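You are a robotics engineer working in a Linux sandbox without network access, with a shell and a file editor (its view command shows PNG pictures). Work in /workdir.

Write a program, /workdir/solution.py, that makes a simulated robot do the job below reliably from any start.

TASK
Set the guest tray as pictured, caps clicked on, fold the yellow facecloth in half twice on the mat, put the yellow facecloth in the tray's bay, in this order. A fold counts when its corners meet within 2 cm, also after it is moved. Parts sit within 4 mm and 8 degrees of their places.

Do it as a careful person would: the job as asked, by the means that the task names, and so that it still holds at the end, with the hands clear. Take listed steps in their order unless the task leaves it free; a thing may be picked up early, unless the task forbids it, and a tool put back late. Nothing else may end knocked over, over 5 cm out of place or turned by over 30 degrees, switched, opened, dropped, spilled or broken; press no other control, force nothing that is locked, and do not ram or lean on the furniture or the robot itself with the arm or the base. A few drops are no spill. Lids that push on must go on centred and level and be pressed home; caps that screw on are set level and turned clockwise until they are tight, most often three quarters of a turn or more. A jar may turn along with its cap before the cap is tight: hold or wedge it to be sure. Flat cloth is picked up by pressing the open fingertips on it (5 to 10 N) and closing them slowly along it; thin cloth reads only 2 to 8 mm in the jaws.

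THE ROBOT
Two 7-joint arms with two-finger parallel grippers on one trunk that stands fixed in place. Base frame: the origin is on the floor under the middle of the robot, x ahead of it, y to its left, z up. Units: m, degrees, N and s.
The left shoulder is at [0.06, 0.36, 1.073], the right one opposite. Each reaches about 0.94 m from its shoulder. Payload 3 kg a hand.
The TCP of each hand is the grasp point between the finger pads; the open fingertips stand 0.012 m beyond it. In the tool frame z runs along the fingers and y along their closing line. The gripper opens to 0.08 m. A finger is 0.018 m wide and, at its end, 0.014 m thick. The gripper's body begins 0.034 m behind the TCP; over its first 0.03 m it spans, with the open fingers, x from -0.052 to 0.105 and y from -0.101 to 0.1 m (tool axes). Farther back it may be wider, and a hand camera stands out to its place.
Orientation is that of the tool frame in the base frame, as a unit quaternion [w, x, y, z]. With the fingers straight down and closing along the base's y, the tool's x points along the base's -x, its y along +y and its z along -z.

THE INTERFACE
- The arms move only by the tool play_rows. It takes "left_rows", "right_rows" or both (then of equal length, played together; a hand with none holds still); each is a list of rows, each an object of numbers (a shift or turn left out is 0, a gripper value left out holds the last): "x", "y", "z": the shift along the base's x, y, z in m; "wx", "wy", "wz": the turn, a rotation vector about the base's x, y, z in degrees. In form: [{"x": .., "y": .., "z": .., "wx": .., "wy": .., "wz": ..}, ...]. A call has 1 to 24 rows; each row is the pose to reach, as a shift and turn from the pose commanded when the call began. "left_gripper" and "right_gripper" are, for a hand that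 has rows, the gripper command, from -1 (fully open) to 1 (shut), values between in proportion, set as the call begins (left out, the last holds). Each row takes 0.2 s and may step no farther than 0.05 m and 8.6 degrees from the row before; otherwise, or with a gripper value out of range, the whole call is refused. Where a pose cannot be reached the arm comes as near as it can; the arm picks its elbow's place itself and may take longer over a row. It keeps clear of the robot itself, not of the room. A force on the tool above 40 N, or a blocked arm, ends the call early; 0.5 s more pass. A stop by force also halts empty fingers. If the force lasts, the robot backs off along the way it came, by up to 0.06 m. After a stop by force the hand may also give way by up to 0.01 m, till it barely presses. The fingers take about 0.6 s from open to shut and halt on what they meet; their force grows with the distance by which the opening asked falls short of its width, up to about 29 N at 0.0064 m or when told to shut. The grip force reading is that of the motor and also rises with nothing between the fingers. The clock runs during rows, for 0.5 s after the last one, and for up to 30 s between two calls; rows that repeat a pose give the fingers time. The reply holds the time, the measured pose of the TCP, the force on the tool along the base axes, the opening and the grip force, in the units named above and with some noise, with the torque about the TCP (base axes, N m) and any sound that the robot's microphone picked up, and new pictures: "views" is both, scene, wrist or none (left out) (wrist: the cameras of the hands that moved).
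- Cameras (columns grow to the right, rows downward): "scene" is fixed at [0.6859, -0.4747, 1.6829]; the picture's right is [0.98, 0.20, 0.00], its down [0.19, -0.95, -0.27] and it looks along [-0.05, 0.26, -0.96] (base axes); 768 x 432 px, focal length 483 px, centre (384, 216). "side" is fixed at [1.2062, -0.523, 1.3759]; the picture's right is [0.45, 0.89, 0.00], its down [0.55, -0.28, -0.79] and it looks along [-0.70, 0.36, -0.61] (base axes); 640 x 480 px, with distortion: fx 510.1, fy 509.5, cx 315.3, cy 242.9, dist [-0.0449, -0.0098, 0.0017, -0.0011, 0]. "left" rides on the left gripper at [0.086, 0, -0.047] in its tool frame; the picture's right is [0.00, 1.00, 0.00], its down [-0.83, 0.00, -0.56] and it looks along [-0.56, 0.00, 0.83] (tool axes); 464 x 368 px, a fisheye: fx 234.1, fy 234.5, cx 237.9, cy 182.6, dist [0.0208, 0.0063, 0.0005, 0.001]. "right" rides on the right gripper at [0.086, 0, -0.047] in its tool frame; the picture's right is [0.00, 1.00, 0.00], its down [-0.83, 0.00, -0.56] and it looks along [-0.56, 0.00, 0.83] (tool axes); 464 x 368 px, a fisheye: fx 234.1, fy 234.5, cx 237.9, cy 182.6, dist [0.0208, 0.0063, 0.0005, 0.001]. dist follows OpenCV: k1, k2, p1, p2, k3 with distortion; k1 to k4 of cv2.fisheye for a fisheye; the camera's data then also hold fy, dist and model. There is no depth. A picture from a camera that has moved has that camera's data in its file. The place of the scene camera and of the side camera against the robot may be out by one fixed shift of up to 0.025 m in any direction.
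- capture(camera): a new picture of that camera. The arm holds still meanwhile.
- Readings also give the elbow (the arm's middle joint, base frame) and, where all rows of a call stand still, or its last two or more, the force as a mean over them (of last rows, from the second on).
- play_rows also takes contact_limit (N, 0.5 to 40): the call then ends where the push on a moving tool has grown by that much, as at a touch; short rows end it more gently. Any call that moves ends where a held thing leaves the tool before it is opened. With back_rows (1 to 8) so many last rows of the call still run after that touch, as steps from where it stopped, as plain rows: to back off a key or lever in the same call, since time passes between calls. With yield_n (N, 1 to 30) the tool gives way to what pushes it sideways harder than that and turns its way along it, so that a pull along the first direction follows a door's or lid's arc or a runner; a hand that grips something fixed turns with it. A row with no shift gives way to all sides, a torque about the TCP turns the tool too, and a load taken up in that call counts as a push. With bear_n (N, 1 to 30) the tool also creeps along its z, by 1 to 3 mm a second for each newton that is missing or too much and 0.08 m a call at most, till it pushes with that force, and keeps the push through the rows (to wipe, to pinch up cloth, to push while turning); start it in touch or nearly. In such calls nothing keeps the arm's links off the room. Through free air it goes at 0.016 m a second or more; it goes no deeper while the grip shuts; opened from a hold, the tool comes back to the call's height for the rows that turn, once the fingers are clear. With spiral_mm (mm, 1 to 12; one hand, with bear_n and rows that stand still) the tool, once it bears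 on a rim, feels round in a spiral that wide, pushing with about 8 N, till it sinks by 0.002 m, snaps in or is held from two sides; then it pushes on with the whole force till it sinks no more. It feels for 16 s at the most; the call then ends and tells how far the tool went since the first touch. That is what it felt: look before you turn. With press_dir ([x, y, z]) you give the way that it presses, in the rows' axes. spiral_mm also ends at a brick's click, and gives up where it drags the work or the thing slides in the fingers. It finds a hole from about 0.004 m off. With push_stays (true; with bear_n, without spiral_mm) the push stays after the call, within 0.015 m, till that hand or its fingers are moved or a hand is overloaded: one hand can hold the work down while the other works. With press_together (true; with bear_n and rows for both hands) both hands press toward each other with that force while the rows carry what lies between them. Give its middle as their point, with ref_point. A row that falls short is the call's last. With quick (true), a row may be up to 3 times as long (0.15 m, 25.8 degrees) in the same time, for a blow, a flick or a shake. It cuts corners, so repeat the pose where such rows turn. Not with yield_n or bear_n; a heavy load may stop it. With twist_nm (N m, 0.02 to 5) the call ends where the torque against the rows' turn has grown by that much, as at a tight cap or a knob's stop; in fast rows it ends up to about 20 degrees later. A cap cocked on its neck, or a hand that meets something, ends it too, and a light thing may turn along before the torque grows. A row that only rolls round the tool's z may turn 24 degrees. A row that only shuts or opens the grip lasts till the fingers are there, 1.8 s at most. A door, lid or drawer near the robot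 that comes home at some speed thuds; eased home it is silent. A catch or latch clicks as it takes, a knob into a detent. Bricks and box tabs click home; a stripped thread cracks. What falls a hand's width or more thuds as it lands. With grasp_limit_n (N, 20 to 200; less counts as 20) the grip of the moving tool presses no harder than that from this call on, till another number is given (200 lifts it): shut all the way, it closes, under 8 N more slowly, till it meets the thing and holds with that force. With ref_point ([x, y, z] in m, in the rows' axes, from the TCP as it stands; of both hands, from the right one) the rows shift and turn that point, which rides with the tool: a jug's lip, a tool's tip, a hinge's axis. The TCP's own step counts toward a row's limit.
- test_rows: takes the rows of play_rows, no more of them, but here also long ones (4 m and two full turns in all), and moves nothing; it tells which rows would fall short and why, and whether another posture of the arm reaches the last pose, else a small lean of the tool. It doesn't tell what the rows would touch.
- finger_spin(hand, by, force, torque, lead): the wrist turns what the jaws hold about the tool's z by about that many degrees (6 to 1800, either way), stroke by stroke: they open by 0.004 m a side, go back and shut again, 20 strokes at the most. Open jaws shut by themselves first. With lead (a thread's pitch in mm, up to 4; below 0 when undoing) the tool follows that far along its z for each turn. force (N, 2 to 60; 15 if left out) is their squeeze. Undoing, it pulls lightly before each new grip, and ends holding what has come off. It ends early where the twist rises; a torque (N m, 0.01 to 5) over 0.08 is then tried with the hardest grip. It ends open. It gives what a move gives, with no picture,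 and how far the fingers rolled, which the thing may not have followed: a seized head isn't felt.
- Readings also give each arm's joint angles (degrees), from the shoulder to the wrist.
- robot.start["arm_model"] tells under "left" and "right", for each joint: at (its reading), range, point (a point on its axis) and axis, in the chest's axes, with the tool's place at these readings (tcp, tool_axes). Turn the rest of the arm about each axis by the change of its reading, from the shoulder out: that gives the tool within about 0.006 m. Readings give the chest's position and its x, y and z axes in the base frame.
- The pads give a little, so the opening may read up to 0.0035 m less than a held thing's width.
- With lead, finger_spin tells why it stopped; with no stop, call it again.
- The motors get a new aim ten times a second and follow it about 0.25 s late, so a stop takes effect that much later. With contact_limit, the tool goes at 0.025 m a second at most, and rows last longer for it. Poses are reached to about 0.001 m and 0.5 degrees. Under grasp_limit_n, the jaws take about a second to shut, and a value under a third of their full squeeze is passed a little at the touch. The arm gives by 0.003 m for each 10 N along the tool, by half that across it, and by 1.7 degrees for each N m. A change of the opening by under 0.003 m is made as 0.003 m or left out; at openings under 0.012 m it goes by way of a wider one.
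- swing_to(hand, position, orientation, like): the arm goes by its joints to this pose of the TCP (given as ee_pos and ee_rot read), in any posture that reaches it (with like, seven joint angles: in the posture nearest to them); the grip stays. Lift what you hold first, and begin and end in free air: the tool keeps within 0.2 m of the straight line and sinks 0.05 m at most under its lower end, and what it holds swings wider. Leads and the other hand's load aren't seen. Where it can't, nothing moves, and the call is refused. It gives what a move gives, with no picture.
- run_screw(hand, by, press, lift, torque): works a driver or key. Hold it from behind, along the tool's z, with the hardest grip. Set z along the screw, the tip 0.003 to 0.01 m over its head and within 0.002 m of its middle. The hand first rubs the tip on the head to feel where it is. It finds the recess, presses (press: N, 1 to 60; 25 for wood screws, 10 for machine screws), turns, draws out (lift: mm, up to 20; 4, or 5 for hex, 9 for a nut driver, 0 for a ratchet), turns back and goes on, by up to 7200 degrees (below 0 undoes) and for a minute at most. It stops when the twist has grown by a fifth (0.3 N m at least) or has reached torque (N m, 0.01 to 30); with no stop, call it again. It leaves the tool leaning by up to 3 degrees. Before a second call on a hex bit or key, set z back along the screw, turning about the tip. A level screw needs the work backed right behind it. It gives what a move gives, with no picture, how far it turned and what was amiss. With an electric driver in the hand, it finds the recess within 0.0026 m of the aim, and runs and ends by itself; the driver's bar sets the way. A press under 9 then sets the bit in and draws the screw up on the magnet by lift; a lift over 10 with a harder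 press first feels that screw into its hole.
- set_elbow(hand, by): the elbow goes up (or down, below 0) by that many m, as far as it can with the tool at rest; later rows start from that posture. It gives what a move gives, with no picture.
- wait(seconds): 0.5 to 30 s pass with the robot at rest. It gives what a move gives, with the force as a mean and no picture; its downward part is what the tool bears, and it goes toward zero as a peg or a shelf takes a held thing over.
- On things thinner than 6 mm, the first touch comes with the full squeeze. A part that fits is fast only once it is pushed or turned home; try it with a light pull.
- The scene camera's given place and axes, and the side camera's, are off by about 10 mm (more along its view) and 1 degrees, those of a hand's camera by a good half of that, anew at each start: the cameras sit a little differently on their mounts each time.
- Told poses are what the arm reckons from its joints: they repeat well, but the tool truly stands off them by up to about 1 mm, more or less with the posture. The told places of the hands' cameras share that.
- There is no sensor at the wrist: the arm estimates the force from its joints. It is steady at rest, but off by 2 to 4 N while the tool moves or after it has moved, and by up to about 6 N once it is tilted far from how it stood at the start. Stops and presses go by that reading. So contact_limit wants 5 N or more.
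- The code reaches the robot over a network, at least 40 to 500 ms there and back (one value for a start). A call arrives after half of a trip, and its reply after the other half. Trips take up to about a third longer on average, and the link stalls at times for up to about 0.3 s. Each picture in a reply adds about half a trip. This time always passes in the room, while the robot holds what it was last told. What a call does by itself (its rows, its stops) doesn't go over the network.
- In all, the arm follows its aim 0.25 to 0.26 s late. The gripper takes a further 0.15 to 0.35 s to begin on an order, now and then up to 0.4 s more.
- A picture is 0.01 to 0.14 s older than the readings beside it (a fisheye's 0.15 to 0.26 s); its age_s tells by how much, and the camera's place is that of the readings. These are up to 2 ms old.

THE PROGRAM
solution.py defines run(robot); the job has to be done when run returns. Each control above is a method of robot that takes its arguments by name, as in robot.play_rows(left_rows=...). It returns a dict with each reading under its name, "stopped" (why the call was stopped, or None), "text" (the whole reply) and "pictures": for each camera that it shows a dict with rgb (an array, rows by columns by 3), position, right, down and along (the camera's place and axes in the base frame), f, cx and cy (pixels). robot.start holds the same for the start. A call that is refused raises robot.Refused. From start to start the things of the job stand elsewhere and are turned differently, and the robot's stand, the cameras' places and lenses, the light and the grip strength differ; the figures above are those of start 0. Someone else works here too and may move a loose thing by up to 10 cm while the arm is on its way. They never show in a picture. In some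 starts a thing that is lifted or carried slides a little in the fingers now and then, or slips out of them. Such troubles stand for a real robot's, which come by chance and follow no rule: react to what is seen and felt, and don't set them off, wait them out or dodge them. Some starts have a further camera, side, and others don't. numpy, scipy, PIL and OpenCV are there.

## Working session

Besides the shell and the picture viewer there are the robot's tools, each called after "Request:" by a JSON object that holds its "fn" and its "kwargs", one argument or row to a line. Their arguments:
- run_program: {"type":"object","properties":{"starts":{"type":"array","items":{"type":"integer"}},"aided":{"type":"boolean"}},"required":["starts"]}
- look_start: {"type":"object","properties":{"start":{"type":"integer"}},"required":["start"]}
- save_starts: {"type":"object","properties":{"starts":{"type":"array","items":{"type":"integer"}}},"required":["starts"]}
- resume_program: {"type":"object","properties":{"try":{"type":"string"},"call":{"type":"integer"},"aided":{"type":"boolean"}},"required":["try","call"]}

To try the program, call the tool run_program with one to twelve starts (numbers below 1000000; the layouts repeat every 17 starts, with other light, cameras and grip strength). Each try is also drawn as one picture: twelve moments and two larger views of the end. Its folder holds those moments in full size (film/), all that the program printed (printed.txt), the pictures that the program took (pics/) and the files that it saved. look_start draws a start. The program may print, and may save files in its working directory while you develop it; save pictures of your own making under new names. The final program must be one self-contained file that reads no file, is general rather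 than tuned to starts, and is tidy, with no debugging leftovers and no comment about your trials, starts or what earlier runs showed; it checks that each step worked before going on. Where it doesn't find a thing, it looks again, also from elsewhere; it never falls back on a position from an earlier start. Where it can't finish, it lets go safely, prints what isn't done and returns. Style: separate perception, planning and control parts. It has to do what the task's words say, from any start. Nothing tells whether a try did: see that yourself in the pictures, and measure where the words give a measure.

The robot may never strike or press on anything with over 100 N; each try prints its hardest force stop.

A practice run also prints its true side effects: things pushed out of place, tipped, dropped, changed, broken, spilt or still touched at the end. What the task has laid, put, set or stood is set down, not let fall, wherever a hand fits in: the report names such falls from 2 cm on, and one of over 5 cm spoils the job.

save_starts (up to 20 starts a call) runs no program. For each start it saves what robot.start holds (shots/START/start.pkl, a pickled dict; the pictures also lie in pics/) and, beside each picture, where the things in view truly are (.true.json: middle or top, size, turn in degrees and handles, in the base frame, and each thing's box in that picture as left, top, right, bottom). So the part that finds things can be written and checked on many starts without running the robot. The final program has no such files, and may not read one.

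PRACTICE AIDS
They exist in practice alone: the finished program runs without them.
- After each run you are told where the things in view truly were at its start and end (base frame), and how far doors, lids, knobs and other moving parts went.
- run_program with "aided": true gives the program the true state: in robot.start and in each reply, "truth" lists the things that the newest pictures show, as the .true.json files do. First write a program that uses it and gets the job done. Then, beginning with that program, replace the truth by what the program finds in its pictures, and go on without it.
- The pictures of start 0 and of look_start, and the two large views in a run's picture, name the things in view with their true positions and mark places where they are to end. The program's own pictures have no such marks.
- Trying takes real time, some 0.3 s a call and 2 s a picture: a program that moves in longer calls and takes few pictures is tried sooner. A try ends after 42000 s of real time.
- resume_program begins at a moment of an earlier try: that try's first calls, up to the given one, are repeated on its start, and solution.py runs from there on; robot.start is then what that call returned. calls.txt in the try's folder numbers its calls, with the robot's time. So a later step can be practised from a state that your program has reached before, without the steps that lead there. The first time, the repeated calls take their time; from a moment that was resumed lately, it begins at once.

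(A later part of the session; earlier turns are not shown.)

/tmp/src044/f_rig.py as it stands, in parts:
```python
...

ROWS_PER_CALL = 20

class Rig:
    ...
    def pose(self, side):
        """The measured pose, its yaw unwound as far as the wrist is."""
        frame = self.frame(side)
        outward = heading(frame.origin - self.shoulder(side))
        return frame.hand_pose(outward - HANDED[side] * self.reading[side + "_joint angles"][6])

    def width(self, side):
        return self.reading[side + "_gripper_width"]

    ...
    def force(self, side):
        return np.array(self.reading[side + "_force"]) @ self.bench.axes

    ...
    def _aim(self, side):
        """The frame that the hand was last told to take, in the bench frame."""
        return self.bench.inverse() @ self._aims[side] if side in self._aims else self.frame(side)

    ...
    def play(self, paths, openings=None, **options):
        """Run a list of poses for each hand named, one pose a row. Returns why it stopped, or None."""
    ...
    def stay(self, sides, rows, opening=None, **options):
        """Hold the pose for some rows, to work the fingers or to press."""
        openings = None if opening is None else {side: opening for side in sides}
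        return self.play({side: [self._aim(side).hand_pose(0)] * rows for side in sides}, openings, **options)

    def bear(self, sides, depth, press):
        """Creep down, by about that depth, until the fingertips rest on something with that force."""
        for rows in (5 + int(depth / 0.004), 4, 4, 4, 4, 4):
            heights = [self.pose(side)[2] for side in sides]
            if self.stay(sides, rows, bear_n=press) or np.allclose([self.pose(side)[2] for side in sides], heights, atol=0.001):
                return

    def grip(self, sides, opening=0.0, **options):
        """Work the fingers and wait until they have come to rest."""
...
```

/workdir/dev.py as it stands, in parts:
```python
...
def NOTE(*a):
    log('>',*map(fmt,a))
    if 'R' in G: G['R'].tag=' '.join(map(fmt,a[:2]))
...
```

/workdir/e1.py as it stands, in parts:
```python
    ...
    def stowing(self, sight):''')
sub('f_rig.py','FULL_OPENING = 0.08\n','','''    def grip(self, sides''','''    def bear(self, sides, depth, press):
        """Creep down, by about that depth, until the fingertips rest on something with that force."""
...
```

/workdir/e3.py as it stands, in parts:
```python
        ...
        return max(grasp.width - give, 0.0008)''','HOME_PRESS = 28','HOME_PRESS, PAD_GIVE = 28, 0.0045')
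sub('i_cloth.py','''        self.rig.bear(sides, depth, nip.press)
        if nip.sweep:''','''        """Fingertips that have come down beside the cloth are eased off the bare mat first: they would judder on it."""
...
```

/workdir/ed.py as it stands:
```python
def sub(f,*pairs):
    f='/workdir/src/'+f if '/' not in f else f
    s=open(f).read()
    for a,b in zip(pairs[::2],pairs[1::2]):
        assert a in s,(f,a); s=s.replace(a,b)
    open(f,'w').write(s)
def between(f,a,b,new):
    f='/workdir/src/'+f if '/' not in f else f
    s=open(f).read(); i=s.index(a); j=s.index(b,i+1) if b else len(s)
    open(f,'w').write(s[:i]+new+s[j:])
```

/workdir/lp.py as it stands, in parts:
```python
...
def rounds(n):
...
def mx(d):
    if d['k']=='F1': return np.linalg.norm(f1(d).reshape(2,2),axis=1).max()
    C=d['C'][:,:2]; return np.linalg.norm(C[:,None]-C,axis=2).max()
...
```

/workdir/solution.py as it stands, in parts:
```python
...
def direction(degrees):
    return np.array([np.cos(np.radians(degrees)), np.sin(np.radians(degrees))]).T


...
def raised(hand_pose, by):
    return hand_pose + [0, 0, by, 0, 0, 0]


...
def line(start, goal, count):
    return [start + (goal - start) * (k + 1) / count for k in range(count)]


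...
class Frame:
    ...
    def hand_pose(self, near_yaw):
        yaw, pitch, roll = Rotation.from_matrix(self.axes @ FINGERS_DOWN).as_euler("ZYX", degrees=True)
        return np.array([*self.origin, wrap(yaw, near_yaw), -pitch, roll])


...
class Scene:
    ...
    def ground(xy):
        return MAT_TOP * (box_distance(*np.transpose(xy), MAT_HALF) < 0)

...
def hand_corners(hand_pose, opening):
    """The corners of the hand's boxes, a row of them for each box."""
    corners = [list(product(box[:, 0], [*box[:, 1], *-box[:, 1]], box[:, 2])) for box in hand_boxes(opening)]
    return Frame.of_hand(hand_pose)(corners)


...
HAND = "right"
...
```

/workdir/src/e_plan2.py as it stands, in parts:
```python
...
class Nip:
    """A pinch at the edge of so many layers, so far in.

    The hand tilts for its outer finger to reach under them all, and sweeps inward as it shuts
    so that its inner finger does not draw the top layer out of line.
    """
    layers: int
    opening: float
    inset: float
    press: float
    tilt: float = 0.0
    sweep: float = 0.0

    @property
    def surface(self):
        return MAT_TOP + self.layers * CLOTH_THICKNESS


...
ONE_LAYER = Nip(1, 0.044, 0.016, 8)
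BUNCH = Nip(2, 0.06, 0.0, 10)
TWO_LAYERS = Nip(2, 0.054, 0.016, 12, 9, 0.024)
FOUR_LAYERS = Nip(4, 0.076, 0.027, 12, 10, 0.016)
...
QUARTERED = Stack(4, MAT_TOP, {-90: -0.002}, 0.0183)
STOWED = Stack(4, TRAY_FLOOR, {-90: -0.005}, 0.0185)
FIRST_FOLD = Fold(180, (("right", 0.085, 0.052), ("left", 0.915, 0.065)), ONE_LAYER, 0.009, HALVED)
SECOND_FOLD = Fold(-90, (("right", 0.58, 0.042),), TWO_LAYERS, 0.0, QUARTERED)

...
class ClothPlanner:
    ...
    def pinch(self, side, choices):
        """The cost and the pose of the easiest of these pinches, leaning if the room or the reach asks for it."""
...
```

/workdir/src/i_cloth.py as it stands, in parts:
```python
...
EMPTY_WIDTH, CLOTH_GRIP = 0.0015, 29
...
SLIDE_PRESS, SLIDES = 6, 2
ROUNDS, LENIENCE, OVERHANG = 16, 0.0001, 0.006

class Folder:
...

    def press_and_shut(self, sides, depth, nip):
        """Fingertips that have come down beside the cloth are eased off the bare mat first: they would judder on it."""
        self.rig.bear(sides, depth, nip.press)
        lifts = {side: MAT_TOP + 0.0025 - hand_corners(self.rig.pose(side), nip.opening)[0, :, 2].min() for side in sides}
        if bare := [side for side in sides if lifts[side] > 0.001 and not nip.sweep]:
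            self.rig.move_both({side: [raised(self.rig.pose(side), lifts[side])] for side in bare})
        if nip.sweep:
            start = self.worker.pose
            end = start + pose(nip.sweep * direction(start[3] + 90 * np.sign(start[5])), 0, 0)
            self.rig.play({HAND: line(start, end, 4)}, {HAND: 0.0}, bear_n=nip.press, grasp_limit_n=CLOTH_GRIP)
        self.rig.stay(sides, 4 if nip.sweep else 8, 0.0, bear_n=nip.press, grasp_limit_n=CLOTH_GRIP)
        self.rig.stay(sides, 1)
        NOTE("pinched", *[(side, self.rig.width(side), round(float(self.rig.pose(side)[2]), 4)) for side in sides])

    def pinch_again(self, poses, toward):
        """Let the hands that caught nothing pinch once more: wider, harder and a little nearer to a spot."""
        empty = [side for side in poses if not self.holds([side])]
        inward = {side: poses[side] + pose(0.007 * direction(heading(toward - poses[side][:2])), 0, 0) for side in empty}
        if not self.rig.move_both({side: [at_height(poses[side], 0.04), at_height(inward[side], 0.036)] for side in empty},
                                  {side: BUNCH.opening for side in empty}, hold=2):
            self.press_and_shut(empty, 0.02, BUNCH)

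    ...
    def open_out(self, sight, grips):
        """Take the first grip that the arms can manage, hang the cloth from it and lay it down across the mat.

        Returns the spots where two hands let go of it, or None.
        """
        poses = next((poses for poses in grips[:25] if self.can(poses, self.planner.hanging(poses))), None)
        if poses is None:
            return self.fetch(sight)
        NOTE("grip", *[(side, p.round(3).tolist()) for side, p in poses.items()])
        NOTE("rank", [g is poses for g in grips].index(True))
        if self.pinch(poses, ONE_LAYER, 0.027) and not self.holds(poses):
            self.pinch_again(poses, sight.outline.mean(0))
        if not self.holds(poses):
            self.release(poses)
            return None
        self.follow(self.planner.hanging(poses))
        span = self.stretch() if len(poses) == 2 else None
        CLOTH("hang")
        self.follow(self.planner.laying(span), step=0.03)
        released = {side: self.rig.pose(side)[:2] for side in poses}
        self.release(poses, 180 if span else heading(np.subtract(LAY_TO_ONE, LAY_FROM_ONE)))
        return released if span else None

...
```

```bash
cd /workdir && for n in 40 41 42 43 44 45; do r=$(ls -d runs/0${n}_start* | head -1); echo "== $r"; grep -m1 -A24 "> rank\|> grip" $r/log.txt | grep -v miss | cut -c1-210 | sed -n '/bear_n/,/pinched/p' | head -8; done; cat a30.py
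```

```text
== runs/040_start0
 #380 n=12 t=942.7 {'bear_n': 8} r [0.3781, -0.3461, 0.7609] F[1.8, -0.1, 6.7] w44.1 g0  
 #381 n=8 t=946.5 {'right_gripper': 1.0, 'bear_n': 8, 'grasp_limit_n': 29} r [0.3772, -0.3456, 0.76] F[-1.7, -0.9, 8.1] w8.6 g26  
 #382 n=1 t=947.6  r [0.3772, -0.3456, 0.76] F[-1.8, -0.7, 7.9] w8.6 g26  
> pinched ('right', 0.0086, 0.02)
== runs/041_start34
 #306 n=12 t=659.2 {'bear_n': 8} r [0.4386, -0.3296, 0.7725] F[-0.6, 0.3, 3.6] w43.6 g0  stops so far: 3, the hardest at 43 N
 #307 n=8 t=663.0 {'right_gripper': 1.0, 'bear_n': 8, 'grasp_limit_n': 29} r [0.4386, -0.3297, 0.7593] F[0.3, 0.5, 3.7] w0.0 g28  stops so far: 3, the hardest at 43 N
 #308 n=1 t=663.9  r [0.4386, -0.3297, 0.7592] F[0.2, 0.3, 3.9] w0.0 g28  stops so far: 3, the hardest at 43 N
> pinched ('right', 0.0, 0.0192)
 #310 n=10 t=668.1 {'bear_n': 8} r [0.4336, -0.3244, 0.7592] F[1.3, -1.3, 6.9] w60.4 g0  stops so far: 3, the hardest at 43 N
 #311 n=8 t=672.6 {'right_gripper': 1.0, 'bear_n': 8, 'grasp_limit_n': 29} r [0.4337, -0.3249, 0.7589] F[0.6, -2.4, 7.5] w5.0 g25  stops so far: 3, the hardest at 43 N
 #312 n=1 t=673.5  r [0.4337, -0.3249, 0.7589] F[0.6, -2.3, 7.6] w5.0 g25  stops so far: 3, the hardest at 43 N
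> pinched ('right', 0.005, 0.0189)
== runs/042_start51
 #286 n=12 t=617.6 {'bear_n': 8} r [0.4758, -0.3235, 0.7705] F[1.0, 1.5, 3.0] w44.0 g0  
 #287 n=4 t=619.1 {'bear_n': 8} r [0.4758, -0.3234, 0.7661] F[2.3, 0.6, 3.6] w44.0 g0  
 #288 n=4 t=620.6 {'bear_n': 8} r [0.4754, -0.3234, 0.7614] F[0.4, 0.2, 3.0] w44.0 g0  
 #289 n=4 t=622.1 {'bear_n': 8} r [0.4752, -0.3229, 0.7594] F[-0.2, -0.1, 5.7] w44.0 g0  
 #290 n=4 t=623.6 {'bear_n': 8} r [0.4752, -0.323, 0.7589] F[0.2, -0.2, 7.6] w44.2 g0  
 #291 n=8 t=627.7 {'right_gripper': 1.0, 'bear_n': 8, 'grasp_limit_n': 29} r [0.4751, -0.3236, 0.7587] F[-0.5, -0.2, 7.8] w4.7 g13  
 #292 n=1 t=628.7  r [0.4751, -0.3236, 0.7587] F[-0.4, -0.3, 8.0] w4.7 g13  
> pinched ('right', 0.0047, 0.0187)
== runs/043_start68
== runs/044_start100
 #299 n=12 t=653.3 {'bear_n': 8} r [0.4595, -0.3395, 0.771] F[2.6, 1.1, 4.4] w43.7 g0  
 #300 n=4 t=654.8 {'bear_n': 8} r [0.4594, -0.3396, 0.7659] F[0.8, 0.7, 2.5] w43.7 g0  
 #301 n=4 t=656.3 {'bear_n': 8} r [0.4594, -0.3393, 0.7638] F[0.4, 0.2, 6.5] w43.7 g0  
 #302 n=4 t=657.9 {'bear_n': 8} r [0.4595, -0.3393, 0.7634] F[0.2, 0.3, 7.5] w43.7 g0  
 #303 n=8 t=662.0 {'right_gripper': 1.0, 'bear_n': 8, 'grasp_limit_n': 29} r [0.4589, -0.3399, 0.7582] F[-0.9, 0.0, 3.8] w0.0 g21  
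 #304 n=1 t=662.9  r [0.459, -0.3396, 0.7575] F[-5.0, -0.4, 18.9] w0.0 g21  
> pinched ('right', 0.0, 0.0175)
 #306 n=10 t=667.2 {'bear_n': 10} r [0.4543, -0.3344, 0.7583] F[-1.5, -3.3, 8.9] w60.3 g0  
== runs/045_start102
 #296 n=12 t=608.0 {'bear_n': 8} r [0.3138, -0.2897, 0.7741] F[0.2, 1.3, 4.8] w43.6 g0  stops so far: 2, the hardest at 40 N
 #297 n=4 t=609.5 {'bear_n': 8} r [0.3137, -0.2895, 0.773] F[1.6, 1.4, 7.5] w43.8 g0  stops so far: 2, the hardest at 40 N
 #298 n=4 t=611.0 {'bear_n': 8} r [0.3137, -0.2895, 0.7731] F[1.5, 1.2, 7.2] w43.8 g0  stops so far: 2, the hardest at 40 N
 #299 n=8 t=615.0 {'right_gripper': 1.0, 'bear_n': 8, 'grasp_limit_n': 29} r [0.3129, -0.2911, 0.7671] F[3.1, 1.6, 7.1] w4.6 g27  stops so far: 2, the hardest at 40 N
 #300 n=1 t=615.9  r [0.3129, -0.2911, 0.7671] F[2.9, 1.4, 7.4] w4.6 g28  stops so far: 2, the hardest at 40 N
> pinched ('right', 0.0046, 0.0271)
import glob,re,numpy as np,collections
D=[]
for n in (40,41,42,43,44):
    for r in sorted(glob.glob(f'runs/{n:03d}_start*')):
        L=[l for l in open(r+'/log.txt') if l.startswith((' #','> grip','> P {"k": "B','> pinched'))]; kind='?'
        for i,l in enumerate(L):
            if l.startswith('> grip'): kind='spread'
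            if l.startswith('> P'): kind='fold'
            if l.startswith('> pinched'): kind='again'
            if 'grasp_limit_n' in l and 'bear_n' in l and 'n=8' in l:
                H=lambda s:{m[0]:(np.array(m[1].split(','),float),np.array(m[2].split(','),float),float(m[3])) for m in re.findall(r' ([lr]) \[(.*?)\] F\[(.*?)\] w([\d.]+)',s)}
                a,b,c=H(L[i-1]),H(l),H(L[i+1]); m=re.search(r'\((.)\w+ hand\): the force on the tool passed its limit at (\d+)',l)
                for s in a:
                    if s in c: D.append((n,r[14:],kind,s,a[s][0][2]*1000-755,a[s][1][2],c[s][0][2]*1000-755,c[s][2],int(m[2]) if m and m[1]==s else 0,l.split()[0],a[s][0][:2]))
for n in (40,41,42,43,44):
    for k in('spread','fold','again'):
        d=[x for x in D if x[0]==n and x[2]==k]; print(n,k,len(d),[x[8] for x in d if x[8]])
z=np.array([x[4] for x in D]); F=np.array([x[8] for x in D]); w=np.array([x[7] for x in D]); sp=np.array([x[2]=='spread' for x in D])
for lo,hi in zip([-9,-1,0,1,2,3,4,5,7,10,15],[-1,0,1,2,3,4,5,7,10,15,99]):
    m=(z>=lo)&(z<hi)&sp; print(lo,hi,m.sum(),'empty %.2f'%(w[m]<1.5).mean(),sorted(F[m&(F>0)]))
for x in D:
    if x[8]>55: print(x[:4],np.round(x[4:9],1),x[9])
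```

```bash
cd /workdir && cat > a38.py <<'E'
import lp,numpy as np
o=[]
for n in (43,44,45):
    for R in lp.rounds(n):
        if R['run']=='044_start87': continue
        E={k:[d for d in R['ev'] if d['k']==k and d['C'] is not None] for k in('F1','F2','F3')}
        if E['F2'] and E['F2'][-1]['ok']:
            c=E['F2'][-1]['cs'][-1]; oh=((np.array(c['top'])-np.array(c['under']).reshape(-1,2))@c['axes'][1]).max()
            p=R.get('par',{})
            f3=E['F3'][-1] if E['F3'] and E['F3'][-1]['ok'] else None
            o.append((n,p.get('sweep',.024 if n==45 else 0)*1000,p.get('share',.58 if n==45 else 0)*100,oh,c['gap'],lp.mx(E['F2'][-1]),f3['cs'][-1]['gap'] if f3 else -1,lp.mx(f3) if f3 else -1))
o=np.array(o); np.set_printoptions(suppress=True,precision=0,linewidth=200)
print([R.get('par') for R in lp.rounds(43)][:2])
for key in sorted(set(map(tuple,o[:,:2]))):
    m=(o[:,:2]==key).all(1); print(key,m.sum(),'oh',np.sort(o[m&(o[:,4]<19),3]),'gap',np.sort(o[m,4]))
s=o[(o[:,6]>0)&(o[:,0]>43)]; s=s[np.argsort(s[:,3])]
print(' | '.join('%d %d(%d) %d(%d)'%tuple(np.round(r[[3,5,4,7,6]])) for r in s))
E
./py a38.py; head -c 600 runs/045_start110/calls.txt; ls runs/045_start110; cat /tmp/src044/e_plan2.py | grep -n "TWO_LAYERS =\|SECOND_FOLD =\|QUARTERED =\|STOWED ="; ./py lp.py 43 e | cut -c1-110 | head -60
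```

```text
[None, None]
(np.float64(43.0), np.float64(0.0)) 43 oh [-7. -6. -5. -5. -4. -4. -4. -4. -3. -2. -2. -2. -2. -2. -2. -2. -1. -1. -0. -0. -0.  0.  0.  1.  2.  3.  3.  3.  4.  4.  5.  5.  6.  8.] gap [ 9.  9. 11. 11. 12. 13. 13. 13. 13. 13. 14. 14. 14. 14. 14. 15. 15. 15. 15. 15. 15. 15. 15. 16. 16. 16. 16. 17. 17. 17. 18. 18. 18. 18. 19. 21. 21. 22. 23. 28. 35. 37. 86.]
(np.float64(44.0), np.float64(27.0)) 13 oh [-8. -3. -1.  1.  1.  1.  2.  3.  4.  4.  4.] gap [11. 11. 12. 13. 14. 14. 14. 15. 16. 18. 18. 31. 38.]
(np.float64(44.0), np.float64(33.0)) 16 oh [-6. -4.  1.  2.  2.  2.  7.] gap [12. 15. 15. 15. 15. 18. 18. 20. 20. 28. 34. 35. 47. 47. 74. 80.]
(np.float64(44.0), np.float64(39.0)) 16 oh [-4. -2.  3.  3.  4. 10.] gap [ 9. 12. 13. 15. 18. 18. 19. 24. 24. 27. 31. 37. 38. 40. 41. 59.]
(np.float64(45.0), np.float64(24.0)) 39 oh [-5. -4. -3. -2. -0.  1.  1.  2.  2.  2.  2.  2.  3.  3.  4.  4.  6.  6.  6.  7.  7.  7.  7.  7.  8.  9.] gap [11. 12. 12. 13. 13. 14. 14. 14. 14. 14. 14. 14. 14. 15. 15. 15. 16. 16. 16. 16. 16. 17. 18. 18. 18. 18. 19. 20. 20. 20. 20. 21. 22. 27. 30. 30. 36. 45. 64.]
-8 23(16) 17(20) | -6 16(15) 23(29) | -5 15(12) 20(20) | -4 16(18) 15(17) | -4 9(9) 12(12) | -3 17(16) 19(20) | -3 14(14) 16(18) | -2 12(15) 17(19) | -2 15(14) 17(18) | -1 15(15) 20(22) | 0 18(18) 16(15) | 1 13(11) 13(12) | 1 16(14) 16(18) | 1 13(11) 15(18) | 1 15(14) 17(19) | 1 15(15) 13(14) | 2 14(15) 15(16) | 2 13(12) 19(17) | 2 13(12) 17(21) | 2 22(14) 20(17) | 2 12(14) 19(23) | 2 15(13) 20(21) | 2 16(13) 9(11) | 2 18(16) 15(13) | 3 14(14) 16(18) | 3 15(16) 13(14) | 3 15(16) 18(23) | 4 13(12) 16(18) | 4 13(12) 15(18) | 4 16(15) 19(22) | 4 10(11) 10(6) | 4 14(14) 14(16) | 4 16(18) 16(18) | 6 19(17) 16(13) | 6 18(16) 16(17) | 7 16(15) 24(12) | 10 12(13) 17(19)
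1 0.1 s capture
2 3.7 s play_rows
3 4.9 s swing_to
4 5.7 s play_rows
5 8.6 s play_rows
6 8.7 s capture
7 11.2 s play_rows
8 11.3 s capture
9 15.2 s play_rows
10 15.3 s capture
11 19.2 s play_rows
12 19.4 s capture
13 22.3 s play_rows
14 22.4 s capture
15 24.9 s play_rows
16 25.0 s capture
17 27.3 s play_rows
18 27.5 s capture
19 29.4 s play_rows
20 29.5 s capture
21 31.4 s play_rows
22 31.5 s capture
23 33.2 s play_rows
24 33.3 s capture
25 39.2 s play_rows
26 39.3 s capture
27 44.9 s play_rows
28 45.0 s capture
29 48.5 s play_rows
30 51.6 s play_rows
31 55.1 s play_rows
32 59.1 s play_rows
33calls.txt
d
film
film.png
log.txt
pics
printed.txt
solution.py
75:TWO_LAYERS = Nip(2, 0.054, 0.016, 12, 9, 0.027)
78:QUARTERED = Stack(4, MAT_TOP, {-90: -0.002}, 0.018)
79:STOWED = Stack(4, TRAY_FLOOR, {-90: -0.005}, 0.0175)
81:SECOND_FOLD = Fold(-90, (("right", 0.52, 0.042),), TWO_LAYERS, 0.0, QUARTERED)
68 L8 |1 9(13) |2 13(14) |3 16(18) 16(18) 20(18) R 
68 L4 |1 17(10) |2 14(12) |3 10(12) A -58,80,-67,69
68 L5 |1 13(18) 13(15) |2 12(11) |3 14(15) A -63,80,-74,68
68 L11 |1 19(11) |2 16(16) |3 13(14) A -60,82,-75,68
69 L25   flat but no fold True flat but no fold True
70 L10 |1 13(8) |2 36(35) R 
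70 L4 |1 18(14) |2 14(18) |3 14(14) A -55,82,-71,66
70 L8 |1 25(24) 22(23) 21(20) R 
70 L3 |1 16(16) 16(15) 16(14) |2 15(15) |3 16(16) A -56,81,-69,67
71 L7 |1 23(18) 20(17) |2 16(17) 19(21) 18(16) |3 19(22) 19(18) R 
71 L6 |1 16(22) 16(20) 16(18) |2 14(15) |3 22(21) 18(19) R 
71 L8 |1 19(20) 19(17) |2 17(18) 17(16) 26(28) R 
71 L4 |1 14(15) 14(12) |2 12(13) |3 18(20) 18(20) 17(18) R 
72 L4 |1 9(12) |2 18(21) R 
72 L7 |1 25(20) R 
72 L3 |1 14(20) 18(19) 26(16) |2 23(24) 18(17) |3 17(20) 23(16) A -56,81,-60,70
72 L4 |1 15(16) 15(15) |2 15(13) |3 21(22) 19(20) R 
72 L4 |1 18(19) R 
72 L3 |1 17(17) |2 16(19) 16(17) |3 36(40) R 
72 L5 |1 14(19) 17(18) 28(19) R 
73 L4 |1 19(12) 12(12) 12(18) |2 13(13) |3 16(16) A -61,82,-76,72
73 L6 |1 19(17) |2 15(14) |3 28(35) R 
73 L5 |1 25(15) 22(13) |2 85(86) R 
73 L5 |1 10(12) |2 11(13) |3 16(18) 16(17) R 
73 L6 |1 27(26) 19(18) |2 14(16) 15(16) |3 15(15) A -65,82,-80,71
74 L3 |1 20(25) 20(24) R 
74 L3 |1 18(19) 18(19) R 
74 L3 |1 17(20) R 
74 L6 |1 26(18) 19(15) |2 35(37) R 
74 L4 |1 20(27) 26(17) |2 24(26) 22(23) R 
74 L6 |1 22(17) 22(17) |2 18(18) 18(17) |3 24(12) A -59,79,-67,66
76 L4 |1 19(18) 16(15) |2 15(15) |3 17(18) 18(17) R 
76 L5 |1 20(10) |2 14(14) |3 12(13) A -61,83,-77,70
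76 L5 |1 25(15) |2 21(20) 20(21) R 
76 L5 |1 15(19) 25(21) R 
76 L2 |1 16(15) |2 14(15) |3 15(15) A -59,72,-76,70
77 L3 |1 24(22) 20(17) |2 14(16) 12(15) |3 22(24) 15(18) 12(15) A -71,64,-77,62
77 L5 |1 13(18) 17(17) |2 25(30) 17(18) R 
77 L6 |1 22(23) 18(19) |2 19(21) 14(13) |3 18(18) 20(21) R 
77 L5 |1 15(21) R 
77 L4 |1 20(23) R 
77 L2 |1 16(20) R 
77 L3 |1 13(13) |2 22(18) 18(14) |3 17(13) R -61,88,-80,74
79 L7 |1 19(21) R 
79 L2 |1 22(23) 21(19) R 
79 L2 |1 19(18) |2 19(22) 18(18) |3 17(18) 17(17) R 
79 L8 |1 17(18) 17(16) |2 16(16) 14(15) |3 18(20) 11(14) A -59,80,-76,62
79 L9 |1 19(21) 19(22) R 
80 L5 |1 19(14) |2 14(15) |3 16(16) A -61,87,-70,72
80 L6 |1 18(16) 18(18) |2 16(15) |3 19(19) R 
80 L6 |1 12(15) 19(11) |2 18(18) 14(18) |3 12(19) 14(19) 14(19) R 
80 L8 |1 22(19) 27(27) R 
80 L2 |1 13(21) 16(12) |2 16(16) |3 19(23) 19(22) R 
83 L5 |1 17(17) |2 19(17) 14(14) |3 15(16) 16(17) R 
83 L4 |1 13(14) |2 27(28) 18(19) R 
83 L4 |1 9(11) |2 16(11) |3 17(20) 11(11) A -72,59,-70,64
83 L5 |1 18(23) 18(14) |2 12(9) |3 16(15) A -64,76,-66,71
83 L4 |1 25(19) 20(8) |2 30(24) 27(22) R 
83 L4 |1 21(14) 16(14) |2 11(9) |3 15(18) 8(12) A -70,68,-72,70
```

```bash
cd /workdir && sed -i 's/(40,41,42,43,44)/(41,42,43,44,45)/g' a30.py && ./py a30.py | sed 's/np.int64//g; s/[()]//g' | cut -c1-200; grep -n "def support" -A12 src/c_find.py; grep -n "def hand_corners" -A14 src/e_plan.py; grep -n "TABLE_HEIGHT\|0\.74" src/*.py | head
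```

```text
41 spread 585 [40, 40, 40, 40, 46, 63, 40, 40, 55, 49]
41 fold 0 []
41 again 279 [50, 50]
42 spread 439 [40, 50, 40, 50, 40, 40, 40]
42 fold 142 []
42 again 40 []
43 spread 388 [71, 62, 59, 67, 65, 40, 52, 45, 65]
43 fold 116 [54, 46]
43 again 42 []
44 spread 473 [40, 50, 40, 40, 50, 73, 62, 40, 40, 40, 41, 47, 40, 41, 46, 78, 40, 40, 79, 57, 87]
44 fold 114 []
44 again 45 [43, 40]
45 spread 288 [74, 45, 53, 40, 49, 84, 48, 71, 82, 40, 77, 40]
45 fold 82 [50]
45 again 18 []
-9 -1 0 empty nan []
-1 0 1 empty 0.00 []
0 1 86 empty 0.01 [40, 40, 40, 40, 40, 40, 40, 40, 40, 40, 40, 40, 40, 40, 40, 40, 40, 40, 40, 45, 45, 46, 49, 63, 78, 82, 87]
1 2 19 empty 0.00 [40, 40, 40, 40, 40, 41, 77, 79]
2 3 97 empty 0.00 [41, 46, 49, 50, 59, 62, 65, 73]
3 4 680 empty 0.02 [47, 48, 50, 50, 50, 52, 53, 57, 62, 65, 67, 71, 71, 84]
4 5 214 empty 0.01 [55]
5 7 531 empty 0.04 [74]
7 10 226 empty 0.12 []
10 15 197 empty 0.26 []
15 99 122 empty 0.50 []
41, '42', 'spread', 'l' [ 0.3 10.6  0.7 39.7 63. ] #858
43, '68', 'spread', 'r' [ 3.4  8.   3.2  4.2 71. ] #686
43, '73', 'spread', 'r' [ 3.6  7.3  3.7  4.8 62. ] #460
43, '73', 'spread', 'r' [ 2.5 -1.5  2.5  3.1 59. ] #900
43, '74', 'spread', 'r' [ 3.2  8.   3.5  4.6 67. ] #574
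43, '76', 'spread', 'r' [ 3.2  8.   3.7  4.2 65. ] #326
43, '83', 'spread', 'r' [ 2.5  9.8  2.8  4.  65. ] #611
44, '86', 'spread', 'r' [ 2.5  8.5  2.7  3.1 73. ] #474
44, '86', 'spread', 'r' [ 2.7  8.5  2.6 24.1 62. ] #518
44, '93', 'spread', 'r' [ 0.4  9.5  0.5  4.1 78. ] #347
44, '99', 'spread', 'r' [ 1.4  5.6  3.7  5.2 79. ] #415
44, '99', 'spread', 'r' [ 3.4  7.8  4.   3.6 57. ] #478
44, '99', 'spread', 'r' [ 0.3  5.8  0.5  5.8 87. ] #884
45, '102', 'spread', 'r' [ 5.  -1.   2.7  2.9 74. ] #383
45, '104', 'spread', 'r' [ 3.7  0.8  2.7  4.6 84. ] #1036
45, '109', 'spread', 'r' [ 3.5  7.9  3.3  4.2 71. ] #360
45, '109', 'spread', 'r' [ 0.3  2.1  0.5  3.2 82. ] #441
45, '109', 'spread', 'r' [ 1.5  8.1  1.6  4.6 77. ] #822
289:    def support(self, xy):
290-        """The height of the table, the mat or the tray's floor there."""
291-        return np.where(self.over_tray(xy), TRAY_FLOOR - self.tray.local(with_height(xy, 0)).T[2], self.ground(xy))
292-
293-    def place_of(self, part):
294-        """Where a part belongs: in its holder, or squarely on the part that bears it."""
295-        if part.base in self.placed:
296-            return self.tray @ self.placed[part.base] @ Frame.level(0, 0, part.place[2] - part.base.place[2], 0)
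297-        return self.tray @ Frame.level(*part.place, 0)
298-
299-    def frames(self):
300-        return {**self.loose, **{part: self.tray @ frame for part, frame in self.placed.items()}}
301-
109:def hand_corners(hand_pose, opening):
110-    """The corners of the hand's boxes, a row of them for each box."""
111-    corners = [list(product(box[:, 0], [*box[:, 1], *-box[:, 1]], box[:, 2])) for box in hand_boxes(opening)]
112-    return Frame.of_hand(hand_pose)(corners)
113-
114-
115-def fixtures(scene):
116-    return np.vstack([BOARD, scene.tray(np.vstack(TRAY_RIMS)), scene.clutter])
117-
118-
119-def obstacles(scene, without=()):
120-    parts = [frame(part.shape.skin) for part, frame in scene.frames().items() if part not in without]
121-    return np.vstack([fixtures(scene), *parts])
122-
123-
src/a_kit.py:7:TABLE_HEIGHT = 0.74
src/c_find.py:21:    green, wood = (np.max([chart.of(view, view.likeness(colour), TABLE_HEIGHT) for view in views], axis=0)
src/c_find.py:35:    return Frame.level(*xy, TABLE_HEIGHT, yaw) if score > 0.6 else None/workdir/a30.py:20: RuntimeWarning: Mean of empty slice.
  m=(z>=lo)&(z<hi)&sp; print(lo,hi,m.sum(),'empty %.2f'%(w[m]<1.5).mean(),sorted(F[m&(F>0)]))
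numpy/_core/_methods.py:144: RuntimeWarning: invalid value encountered in scalar divide
  ret = ret.dtype.type(ret / rcount)
```

```bash
cd /workdir && grep -E "^ #(43[6-9]|44[01]|35[89]|360) " runs/045_start109/log.txt | cut -c1-230; sed -n '358,360p;436,441p' runs/045_start109/calls.txt; grep -E "^ #(37[89]|38[0-3]) " runs/045_start102/log.txt | cut -c1-230;  sed -n '378,383p' runs/045_start102/calls.txt; grep -n "def ground" -A4 src/c_find.py; grep -n "def hand_boxes" -B8 -A12 src/e_plan.py
```

```text
 #358 n=4 t=770.7 {'bear_n': 8} l [0.4841, -0.082, 0.7587] F[-0.7, 1.4, 6.0] w44.0 g0 r [0.3941, -0.2834, 0.7584] F[-2.5, 1.3, 10.7] w44.2 g2  
 #359 n=4 t=772.1 {'bear_n': 8} l [0.4842, -0.082, 0.7584] F[-1.4, 1.4, 8.3] w44.2 g1 r [0.3942, -0.2835, 0.7585] F[-2.3, 1.6, 7.9] w44.2 g1  
 #360 n=8 t=774.2 {'left_gripper': 1.0, 'right_gripper': 1.0, 'bear_n': 8, 'grasp_limit_n': 29} l [0.4835, -0.0814, 0.7604] F[0.1, 1.4, 2.6] w4.2 g38 r [0.3937, -0.2824, 0.7621] F[1.5, 1.6, 3.1] w3.8 g42 STOP stopped in row 1 (rig
 #436 n=12 t=945.0 {'bear_n': 8} l [0.2601, 0.0131, 0.7674] F[-0.8, 0.3, 0.7] w43.5 g0 r [0.3989, -0.1738, 0.7553] F[-0.5, 1.5, 9.2] w43.8 g0  stops so far: 1, the hardest at 71 N
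 #437 n=4 t=946.5 {'bear_n': 8} l [0.26, 0.0132, 0.762] F[-0.2, 0.9, 3.0] w43.5 g0 r [0.3989, -0.1738, 0.7553] F[-0.8, 1.0, 8.0] w43.8 g0  stops so far: 1, the hardest at 71 N
 #438 n=4 t=948.0 {'bear_n': 8} l [0.2601, 0.0131, 0.7607] F[-0.8, 2.0, 6.3] w43.5 g1 r [0.3989, -0.1738, 0.7553] F[-0.7, 1.0, 8.1] w43.8 g0  stops so far: 1, the hardest at 71 N
 #439 n=4 t=949.5 {'bear_n': 8} l [0.2601, 0.013, 0.7605] F[-1.4, 2.0, 7.9] w43.5 g0 r [0.3989, -0.1738, 0.7553] F[-0.7, 0.9, 8.0] w43.8 g0  stops so far: 1, the hardest at 71 N
 #440 n=1 t=950.4  r [0.3988, -0.1741, 0.7553] F[0.9, 1.4, 2.1] w44.2 g0  stops so far: 1, the hardest at 71 N
 #441 n=8 t=952.4 {'left_gripper': 1.0, 'right_gripper': 1.0, 'bear_n': 8, 'grasp_limit_n': 29} l [0.2612, 0.0128, 0.7617] F[-2.9, 1.2, 7.8] w4.6 g21 r [0.3986, -0.1744, 0.7555] F[0.5, 1.2, -1.0] w3.0 g45 STOP stopped in row 1 (ri
358 770.7 s play_rows
359 772.1 s play_rows
360 774.2 s play_rows
436 945.0 s play_rows
437 946.5 s play_rows
438 948.0 s play_rows
439 949.5 s play_rows
440 950.4 s play_rows
441 952.4 s play_rows
 #378 n=5 t=799.5  l [0.4035, -0.1097, 0.8251] F[-0.1, 0.1, 1.1] w44.4 g0 r [0.3124, -0.2969, 0.8254] F[2.9, 0.4, 1.1] w44.0 g0  stops so far: 2, the hardest at 40 N
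 #379 n=3 t=800.8  l [0.4039, -0.1097, 0.7846] F[0.7, 0.7, -1.1] w44.4 g0 r [0.3125, -0.2973, 0.7846] F[1.3, -0.9, 1.3] w44.0 g0  stops so far: 2, the hardest at 40 N
 #380 n=12 t=804.5 {'bear_n': 8} l [0.4048, -0.1103, 0.7585] F[2.7, 0.8, 5.0] w44.0 g0 r [0.3093, -0.3036, 0.7652] F[1.9, 0.0, -0.2] w44.0 g0  stops so far: 2, the hardest at 40 N
 #381 n=4 t=806.1 {'bear_n': 8} l [0.4049, -0.1104, 0.7587] F[0.1, 0.8, 3.1] w44.0 g0 r [0.3078, -0.3053, 0.758] F[0.8, 0.9, -0.9] w44.0 g0 STOP stopped in row 4 (right hand): the force on the tool passed its limit at 40 N (the re
 #382 n=1 t=807.0  r [0.3078, -0.3052, 0.76] F[1.1, 0.5, -1.0] w44.0 g0  stops so far: 3, the hardest at 40 N
 #383 n=8 t=809.4 {'left_gripper': 1.0, 'right_gripper': 1.0, 'bear_n': 8, 'grasp_limit_n': 29} l [0.4032, -0.11, 0.7591] F[-0.4, 1.9, 4.7] w5.1 g24 r [0.3068, -0.3063, 0.758] F[3.2, 0.2, 0.8] w2.6 g43 STOP stopped in row 1 (right
378 799.5 s play_rows
379 800.8 s play_rows
380 804.5 s play_rows
381 806.1 s play_rows
382 807.0 s play_rows
383 809.4 s play_rows
282:    def ground(xy):
283-        return MAT_TOP * (box_distance(*np.transpose(xy), MAT_HALF) < 0)
284-
285-    def over_tray(self, xy, margin=0.0):
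286-        x, y, _ = self.tray.local(with_height(xy, 0)).T
80-        if self.stretch(hand_pose) < CRAMPED_STRETCH:
81-            return self.eased(hand_pose)
82-        inward = pose(-0.005 * direction(self.outward(hand_pose)), 0, 0)
83-        while self.stretch(hand_pose) > FULL_STRETCH:
84-            hand_pose = hand_pose + inward
85-        return hand_pose
86-
87-
88:def hand_boxes(opening):
89-    """The hand as boxes (low corner, high corner) in the tool frame, with y folded over."""
90-    gap = opening / 2
91-    return np.array([[[-0.009, gap, -0.004], [0.009, gap + 0.014, FINGERTIP]],
92-                     [[-0.01, gap, -0.012], [0.01, gap + 0.02, -0.004]],
93-                     [[-0.01, gap, -0.034], [0.01, gap + 0.027, -0.012]],
94-                     [[-0.052, 0.0, -0.11], [0.105, 0.101, -0.034]],
95-                     [[-0.06, 0.0, -0.26], [0.06, 0.06, -0.11]]])
96-
97-
98-def clearance(arm, hand_pose, opening, points):
99-    """The gap between the hand or wrist and the nearest of the points; negative where they overlap."""
100-    if not len(points):
```

```bash
cd /workdir && rm -rf /tmp/src045 && cp -r src /tmp/src045 && cat > e4.py <<'E'
from ed import *
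between('i_cloth.py','    def press_and_shut','    def pinch_again','''    def press_and_shut(self, sides, depth, nip):
        self.rig.bear(sides, depth, nip.press)
        if nip.sweep:
            start = self.worker.pose
            end = start + pose(nip.sweep * direction(start[3] + 90 * np.sign(start[5])), 0, 0)
            self.rig.play({HAND: line(start, end, 4)}, {HAND: 0.0}, bear_n=nip.press, grasp_limit_n=CLOTH_GRIP)
        if nip.hover:
            self.rig.ease({side: max(nip.hover - self.ground_gap(side, nip.opening), 0) for side in sides})
            self.rig.grip(sides, grasp_limit_n=CLOTH_GRIP)
        else:
            self.rig.stay(sides, 4 if nip.sweep else 8, 0.0, bear_n=nip.press, grasp_limit_n=CLOTH_GRIP)
            self.rig.stay(sides, 1)
        NOTE("pinched", *[(side, self.rig.width(side), round(float(self.rig.pose(side)[2]), 4)) for side in sides])

    def ground_gap(self, side, opening):
        """How far the fingertips would stay off the mat or the table if the cloth did not bear them up."""
        tips = hand_corners(self.rig.pose(side), opening)[0]
        return tips[:, 2].min() - self.scene.ground(tips[:, :2]).max() - ARM_GIVE * max(self.rig.force(side)[2], 0)

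''')
sub('i_cloth.py','if self.pinch(poses, ONE_LAYER, 0.027)','if self.pinch(poses, LOOSE_TIP, 0.027)','16, 0.0001, 0.006','16, 0.0001, 0.0065')
sub('f_rig.py','ROWS_PER_CALL = 20','ROWS_PER_CALL, ARM_GIVE = 20, 0.0003','''    def bear(self''','''    def ease(self, lifts):
        """Raise the aims of the hands by so much, which first takes their push off."""
        if any(lifts.values()):
            self.play({side: [raised(self._aim(side).hand_pose(0), lift)] for side, lift in lifts.items()})

    def bear(self''')
sub('e_plan2.py','''    so that its inner finger does not draw the top layer out of line.
''','''    so that its inner finger does not draw the top layer out of line.
    Where the fingertips may miss the cloth, they hover over the ground: they would judder along it.
''','''    sweep: float = 0.0
''','''    sweep: float = 0.0
    hover: float = 0.0
''','''BUNCH = Nip(2, 0.06, 0.0, 10)''','''LOOSE_TIP = Nip(1, 0.044, 0.0, 8, hover=0.0025)
BUNCH = Nip(2, 0.06, 0.0, 10, hover=0.002)''','12, 9, 0.024)','12, 9, 0.027)','("right", 0.58,','("right", 0.52,','0.0183)','0.0185)','{-90: -0.005}, 0.0185)','{-90: -0.005}, 0.019)')
E
python e4.py && grep -n "QUARTERED =\|STOWED =" src/e_plan2.py && cat > exp/hov.py <<'E'
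import os
def run(robot):
    def show(tag,r): print(tag,r['clock'],*[(h[0],r[h+'_ee_pos'][2],r[h+'_force'],r[h+'_gripper_width'],r[h+'_finger_force']) for h in('left','right')],r.get('stopped'))
    r=robot.start; show('start',r)
    L={h:max(0,HOV-(r[h+'_ee_pos'][2]-.755-.0003*max(r[h+'_force'][2],0))) for h in('left','right')}
    show('ease',robot.play_rows(**{h+'_rows':[dict(z=float(L[h]))] for h in L}))
    show('shut',robot.play_rows(left_rows=[dict(z=0)]*5,right_rows=[dict(z=0)]*5,left_gripper=1,right_gripper=1,grasp_limit_n=29))
    show('stay',robot.play_rows(left_rows=[dict(z=0)],right_rows=[dict(z=0)]))
    show('lift',robot.play_rows(**{h+'_rows':[dict(z=.03*k) for k in range(1,7)] for h in L}))
HOV=.0025
E
cp exp/hov.py solution.py
```

```text
81:QUARTERED = Stack(4, MAT_TOP, {-90: -0.002}, 0.0185)
82:STOWED = Stack(4, TRAY_FLOOR, {-90: -0.005}, 0.019)
```

Request:
{"fn": "resume_program", "kwargs": {
  "try": "045_start109",
  "call": 439,
  "aided": true
}}

```text
start 109: the program ran to its end; ended at 957 s after 4 calls; force stops 1, the hardest at 71 N; side effects: guest cloth is still touched; picture: runs/046_start109/film.png
truly, at the start (base frame, m): soap dish middle [0.927, -0.186, 0.749], turned 8.0 degrees; soap rest middle [0.918, -0.256, 0.746], turned -8.0 degrees; guest soap middle [0.831, -0.278, 0.749], turned 89.0 degrees; cotton pot middle [0.83, -0.194, 0.763], turned -12.0 degrees; pot lid middle [0.742, -0.232, 0.749], turned -174.0 degrees; shampoo bottle middle [0.645, -0.166, 0.78], turned 20.0 degrees; lotion bottle middle [0.734, -0.159, 0.78], turned 1.0 degrees; shower gel bottle middle [0.913, -0.318, 0.78], turned 134.0 degrees; bath oil bottle middle [0.587, -0.2, 0.78], turned -5.0 degrees; bottle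 cap middle [0.637, -0.233, 0.748], turned 42.0 degrees; bottle cap middle [0.742, -0.301, 0.748], turned 41.0 degrees; bottle cap middle [0.556, -0.288, 0.748], turned -52.0 degrees; bottle cap middle [0.686, -0.263, 0.748], turned 98.0 degrees; yellow facecloth middle [0.416, -0.127, 0.766], its own corners [[0.391, -0.224, 0.754], [0.424, -0.148, 0.746], [0.547, -0.079, 0.774], [0.363, -0.201, 0.757]], 30% lying open; mat top [0.415, -0.114, 0.743], turned 0.0 degrees; tray's bay top [0.685, -0.034, 0.748], turned 0.0 degrees
truly, at the end (base frame, m): soap dish middle [0.815, -0.073, 0.757], turned 180.0 degrees; soap rest middle [0.814, -0.074, 0.758], turned 0.0 degrees; guest soap middle [0.815, -0.074, 0.773], turned 180.0 degrees; cotton pot middle [0.898, -0.072, 0.771], turned 17.0 degrees; pot lid middle [0.898, -0.073, 0.796], turned -144.0 degrees; shampoo bottle middle [0.791, 0.017, 0.788], turned 49.0 degrees; lotion bottle middle [0.832, 0.018, 0.788], turned -61.0 degrees; shower gel bottle middle [0.872, 0.018, 0.788], turned 45.0 degrees; bath oil bottle middle [0.913, 0.018, 0.788], turned -63.0 degrees; bottle cap middle [0.791, 0.017, 0.825], turned 57.0 degrees; bottle cap middle [0.832, 0.018, 0.825], turned 22.0 degrees; bottle cap middle [0.872, 0.018, 0.825], turned -78.0 degrees; bottle cap middle [0.913, 0.018, 0.825], turned 69.0 degrees; yellow facecloth middle [0.326, -0.08, 0.856], its own corners [[0.252, 0.022, 0.924], [0.28, -0.118, 0.764], [0.407, -0.186, 0.941], [0.267, -0.149, 0.769]], 33% lying open; mat top [0.415, -0.114, 0.743], turned 0.0 degrees; tray's bay top [0.682, -0.034, 0.748], turned 0.0 degrees
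start 949.5 ('l', 0.7604, [-1.4, 2.0, 7.9], 0.0435, 0.2) ('r', 0.7556, [-0.7, 0.9, 8.0], 0.0438, 0.1) None
ease 950.4 ('l', 0.7603, [-1.4, 2.5, 8.1], 0.0435, 0.0) ('r', 0.7566, [1.2, 0.1, -0.8], 0.044, 0.1) None
shut 954.2 ('l', 0.7611, [-1.9, 1.5, 11.9], 0.0045, 28.5) ('r', 0.7569, [1.3, 0.2, -0.9], 0.003, 28.5) None
stay 955.1 ('l', 0.7611, [-1.6, 1.5, 12.1], 0.0045, 28.2) ('r', 0.7569, [1.3, 0.2, -0.9], 0.003, 28.3) None
lift 956.9 ('l', 0.9376, [-0.5, 0.2, 0.7], 0.0045, 27.8) ('r', 0.9371, [1.5, 0.4, -1.6], 0.003, 28.0) None
```

Request:
{"fn": "resume_program", "kwargs": {
  "try": "045_start109",
  "call": 359,
  "aided": true
}}

```text
start 109: the program ran to its end; ended at 780 s after 4 calls; force stops 0; side effects: guest cloth is still touched; picture: runs/047_start109/film.png
truly, at the start (base frame, m): soap dish middle [0.927, -0.186, 0.749], turned 8.0 degrees; soap rest middle [0.918, -0.256, 0.746], turned -8.0 degrees; guest soap middle [0.831, -0.278, 0.749], turned 89.0 degrees; cotton pot middle [0.83, -0.194, 0.763], turned -12.0 degrees; pot lid middle [0.742, -0.232, 0.749], turned -174.0 degrees; shampoo bottle middle [0.645, -0.166, 0.78], turned 20.0 degrees; lotion bottle middle [0.734, -0.159, 0.78], turned 1.0 degrees; shower gel bottle middle [0.913, -0.318, 0.78], turned 134.0 degrees; bath oil bottle middle [0.587, -0.2, 0.78], turned -5.0 degrees; bottle cap middle [0.637, -0.233, 0.748], turned 42.0 degrees; bottle cap middle [0.742, -0.301, 0.748], turned 41.0 degrees; bottle cap middle [0.556, -0.288, 0.748], turned -52.0 degrees; bottle cap middle [0.686, -0.263, 0.748], turned 98.0 degrees; yellow facecloth middle [0.416, -0.127, 0.766], its own corners [[0.391, -0.224, 0.754], [0.424, -0.148, 0.746], [0.547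, -0.079, 0.774], [0.363, -0.201, 0.757]], 30% lying open; mat top [0.415, -0.114, 0.743], turned 0.0 degrees; tray's bay top [0.685, -0.034, 0.748], turned 0.0 degrees
truly, at the end (base frame, m): soap dish middle [0.815, -0.073, 0.757], turned 180.0 degrees; soap rest middle [0.814, -0.074, 0.758], turned 0.0 degrees; guest soap middle [0.815, -0.074, 0.773], turned 180.0 degrees; cotton pot middle [0.898, -0.072, 0.771], turned 17.0 degrees; pot lid middle [0.898, -0.073, 0.796], turned -144.0 degrees; shampoo bottle middle [0.791, 0.017, 0.788], turned 49.0 degrees; lotion bottle middle [0.832, 0.018, 0.788], turned -61.0 degrees; shower gel bottle middle [0.872, 0.018, 0.788], turned 45.0 degrees; bath oil bottle middle [0.913, 0.018, 0.788], turned -63.0 degrees; bottle cap middle [0.791, 0.017, 0.825], turned 57.0 degrees; bottle cap middle [0.832, 0.018, 0.825], turned 22.0 degrees; bottle cap middle [0.872, 0.018, 0.825], turned -78.0 degrees; bottle cap middle [0.913, 0.018, 0.825], turned 69.0 degrees; yellow facecloth middle [0.415, -0.164, 0.832], its own corners [[0.406, -0.015, 0.747], [0.49, -0.071, 0.926], [0.387, -0.302, 0.921], [0.436, -0.208, 0.749]], 39% lying open; mat top [0.415, -0.114, 0.743], turned 0.0 degrees; tray's bay top [0.682, -0.034, 0.748], turned 0.0 degrees
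start 772.1 ('l', 0.7585, [-1.4, 1.4, 8.3], 0.0442, 0.2) ('r', 0.7585, [-2.3, 1.6, 7.9], 0.0442, 0.8) None
ease 773.0 ('l', 0.7589, [-2.1, 1.0, 5.8], 0.044, 0.1) ('r', 0.7586, [-2.0, 1.4, 6.7], 0.0442, 1.4) None
shut 777.0 ('l', 0.7589, [-1.3, 0.8, 5.3], 0.0043, 28.5) ('r', 0.7587, [-2.1, 2.3, 6.5], 0.0042, 27.3) None
stay 777.8 ('l', 0.7589, [-1.3, 0.7, 5.2], 0.0043, 27.8) ('r', 0.7587, [-2.2, 2.3, 6.6], 0.0042, 27.4) None
lift 779.7 ('l', 0.9383, [-0.6, -0.4, 1.6], 0.0043, 28.6) ('r', 0.9366, [1.7, 1.1, -0.6], 0.0042, 27.2) None
```

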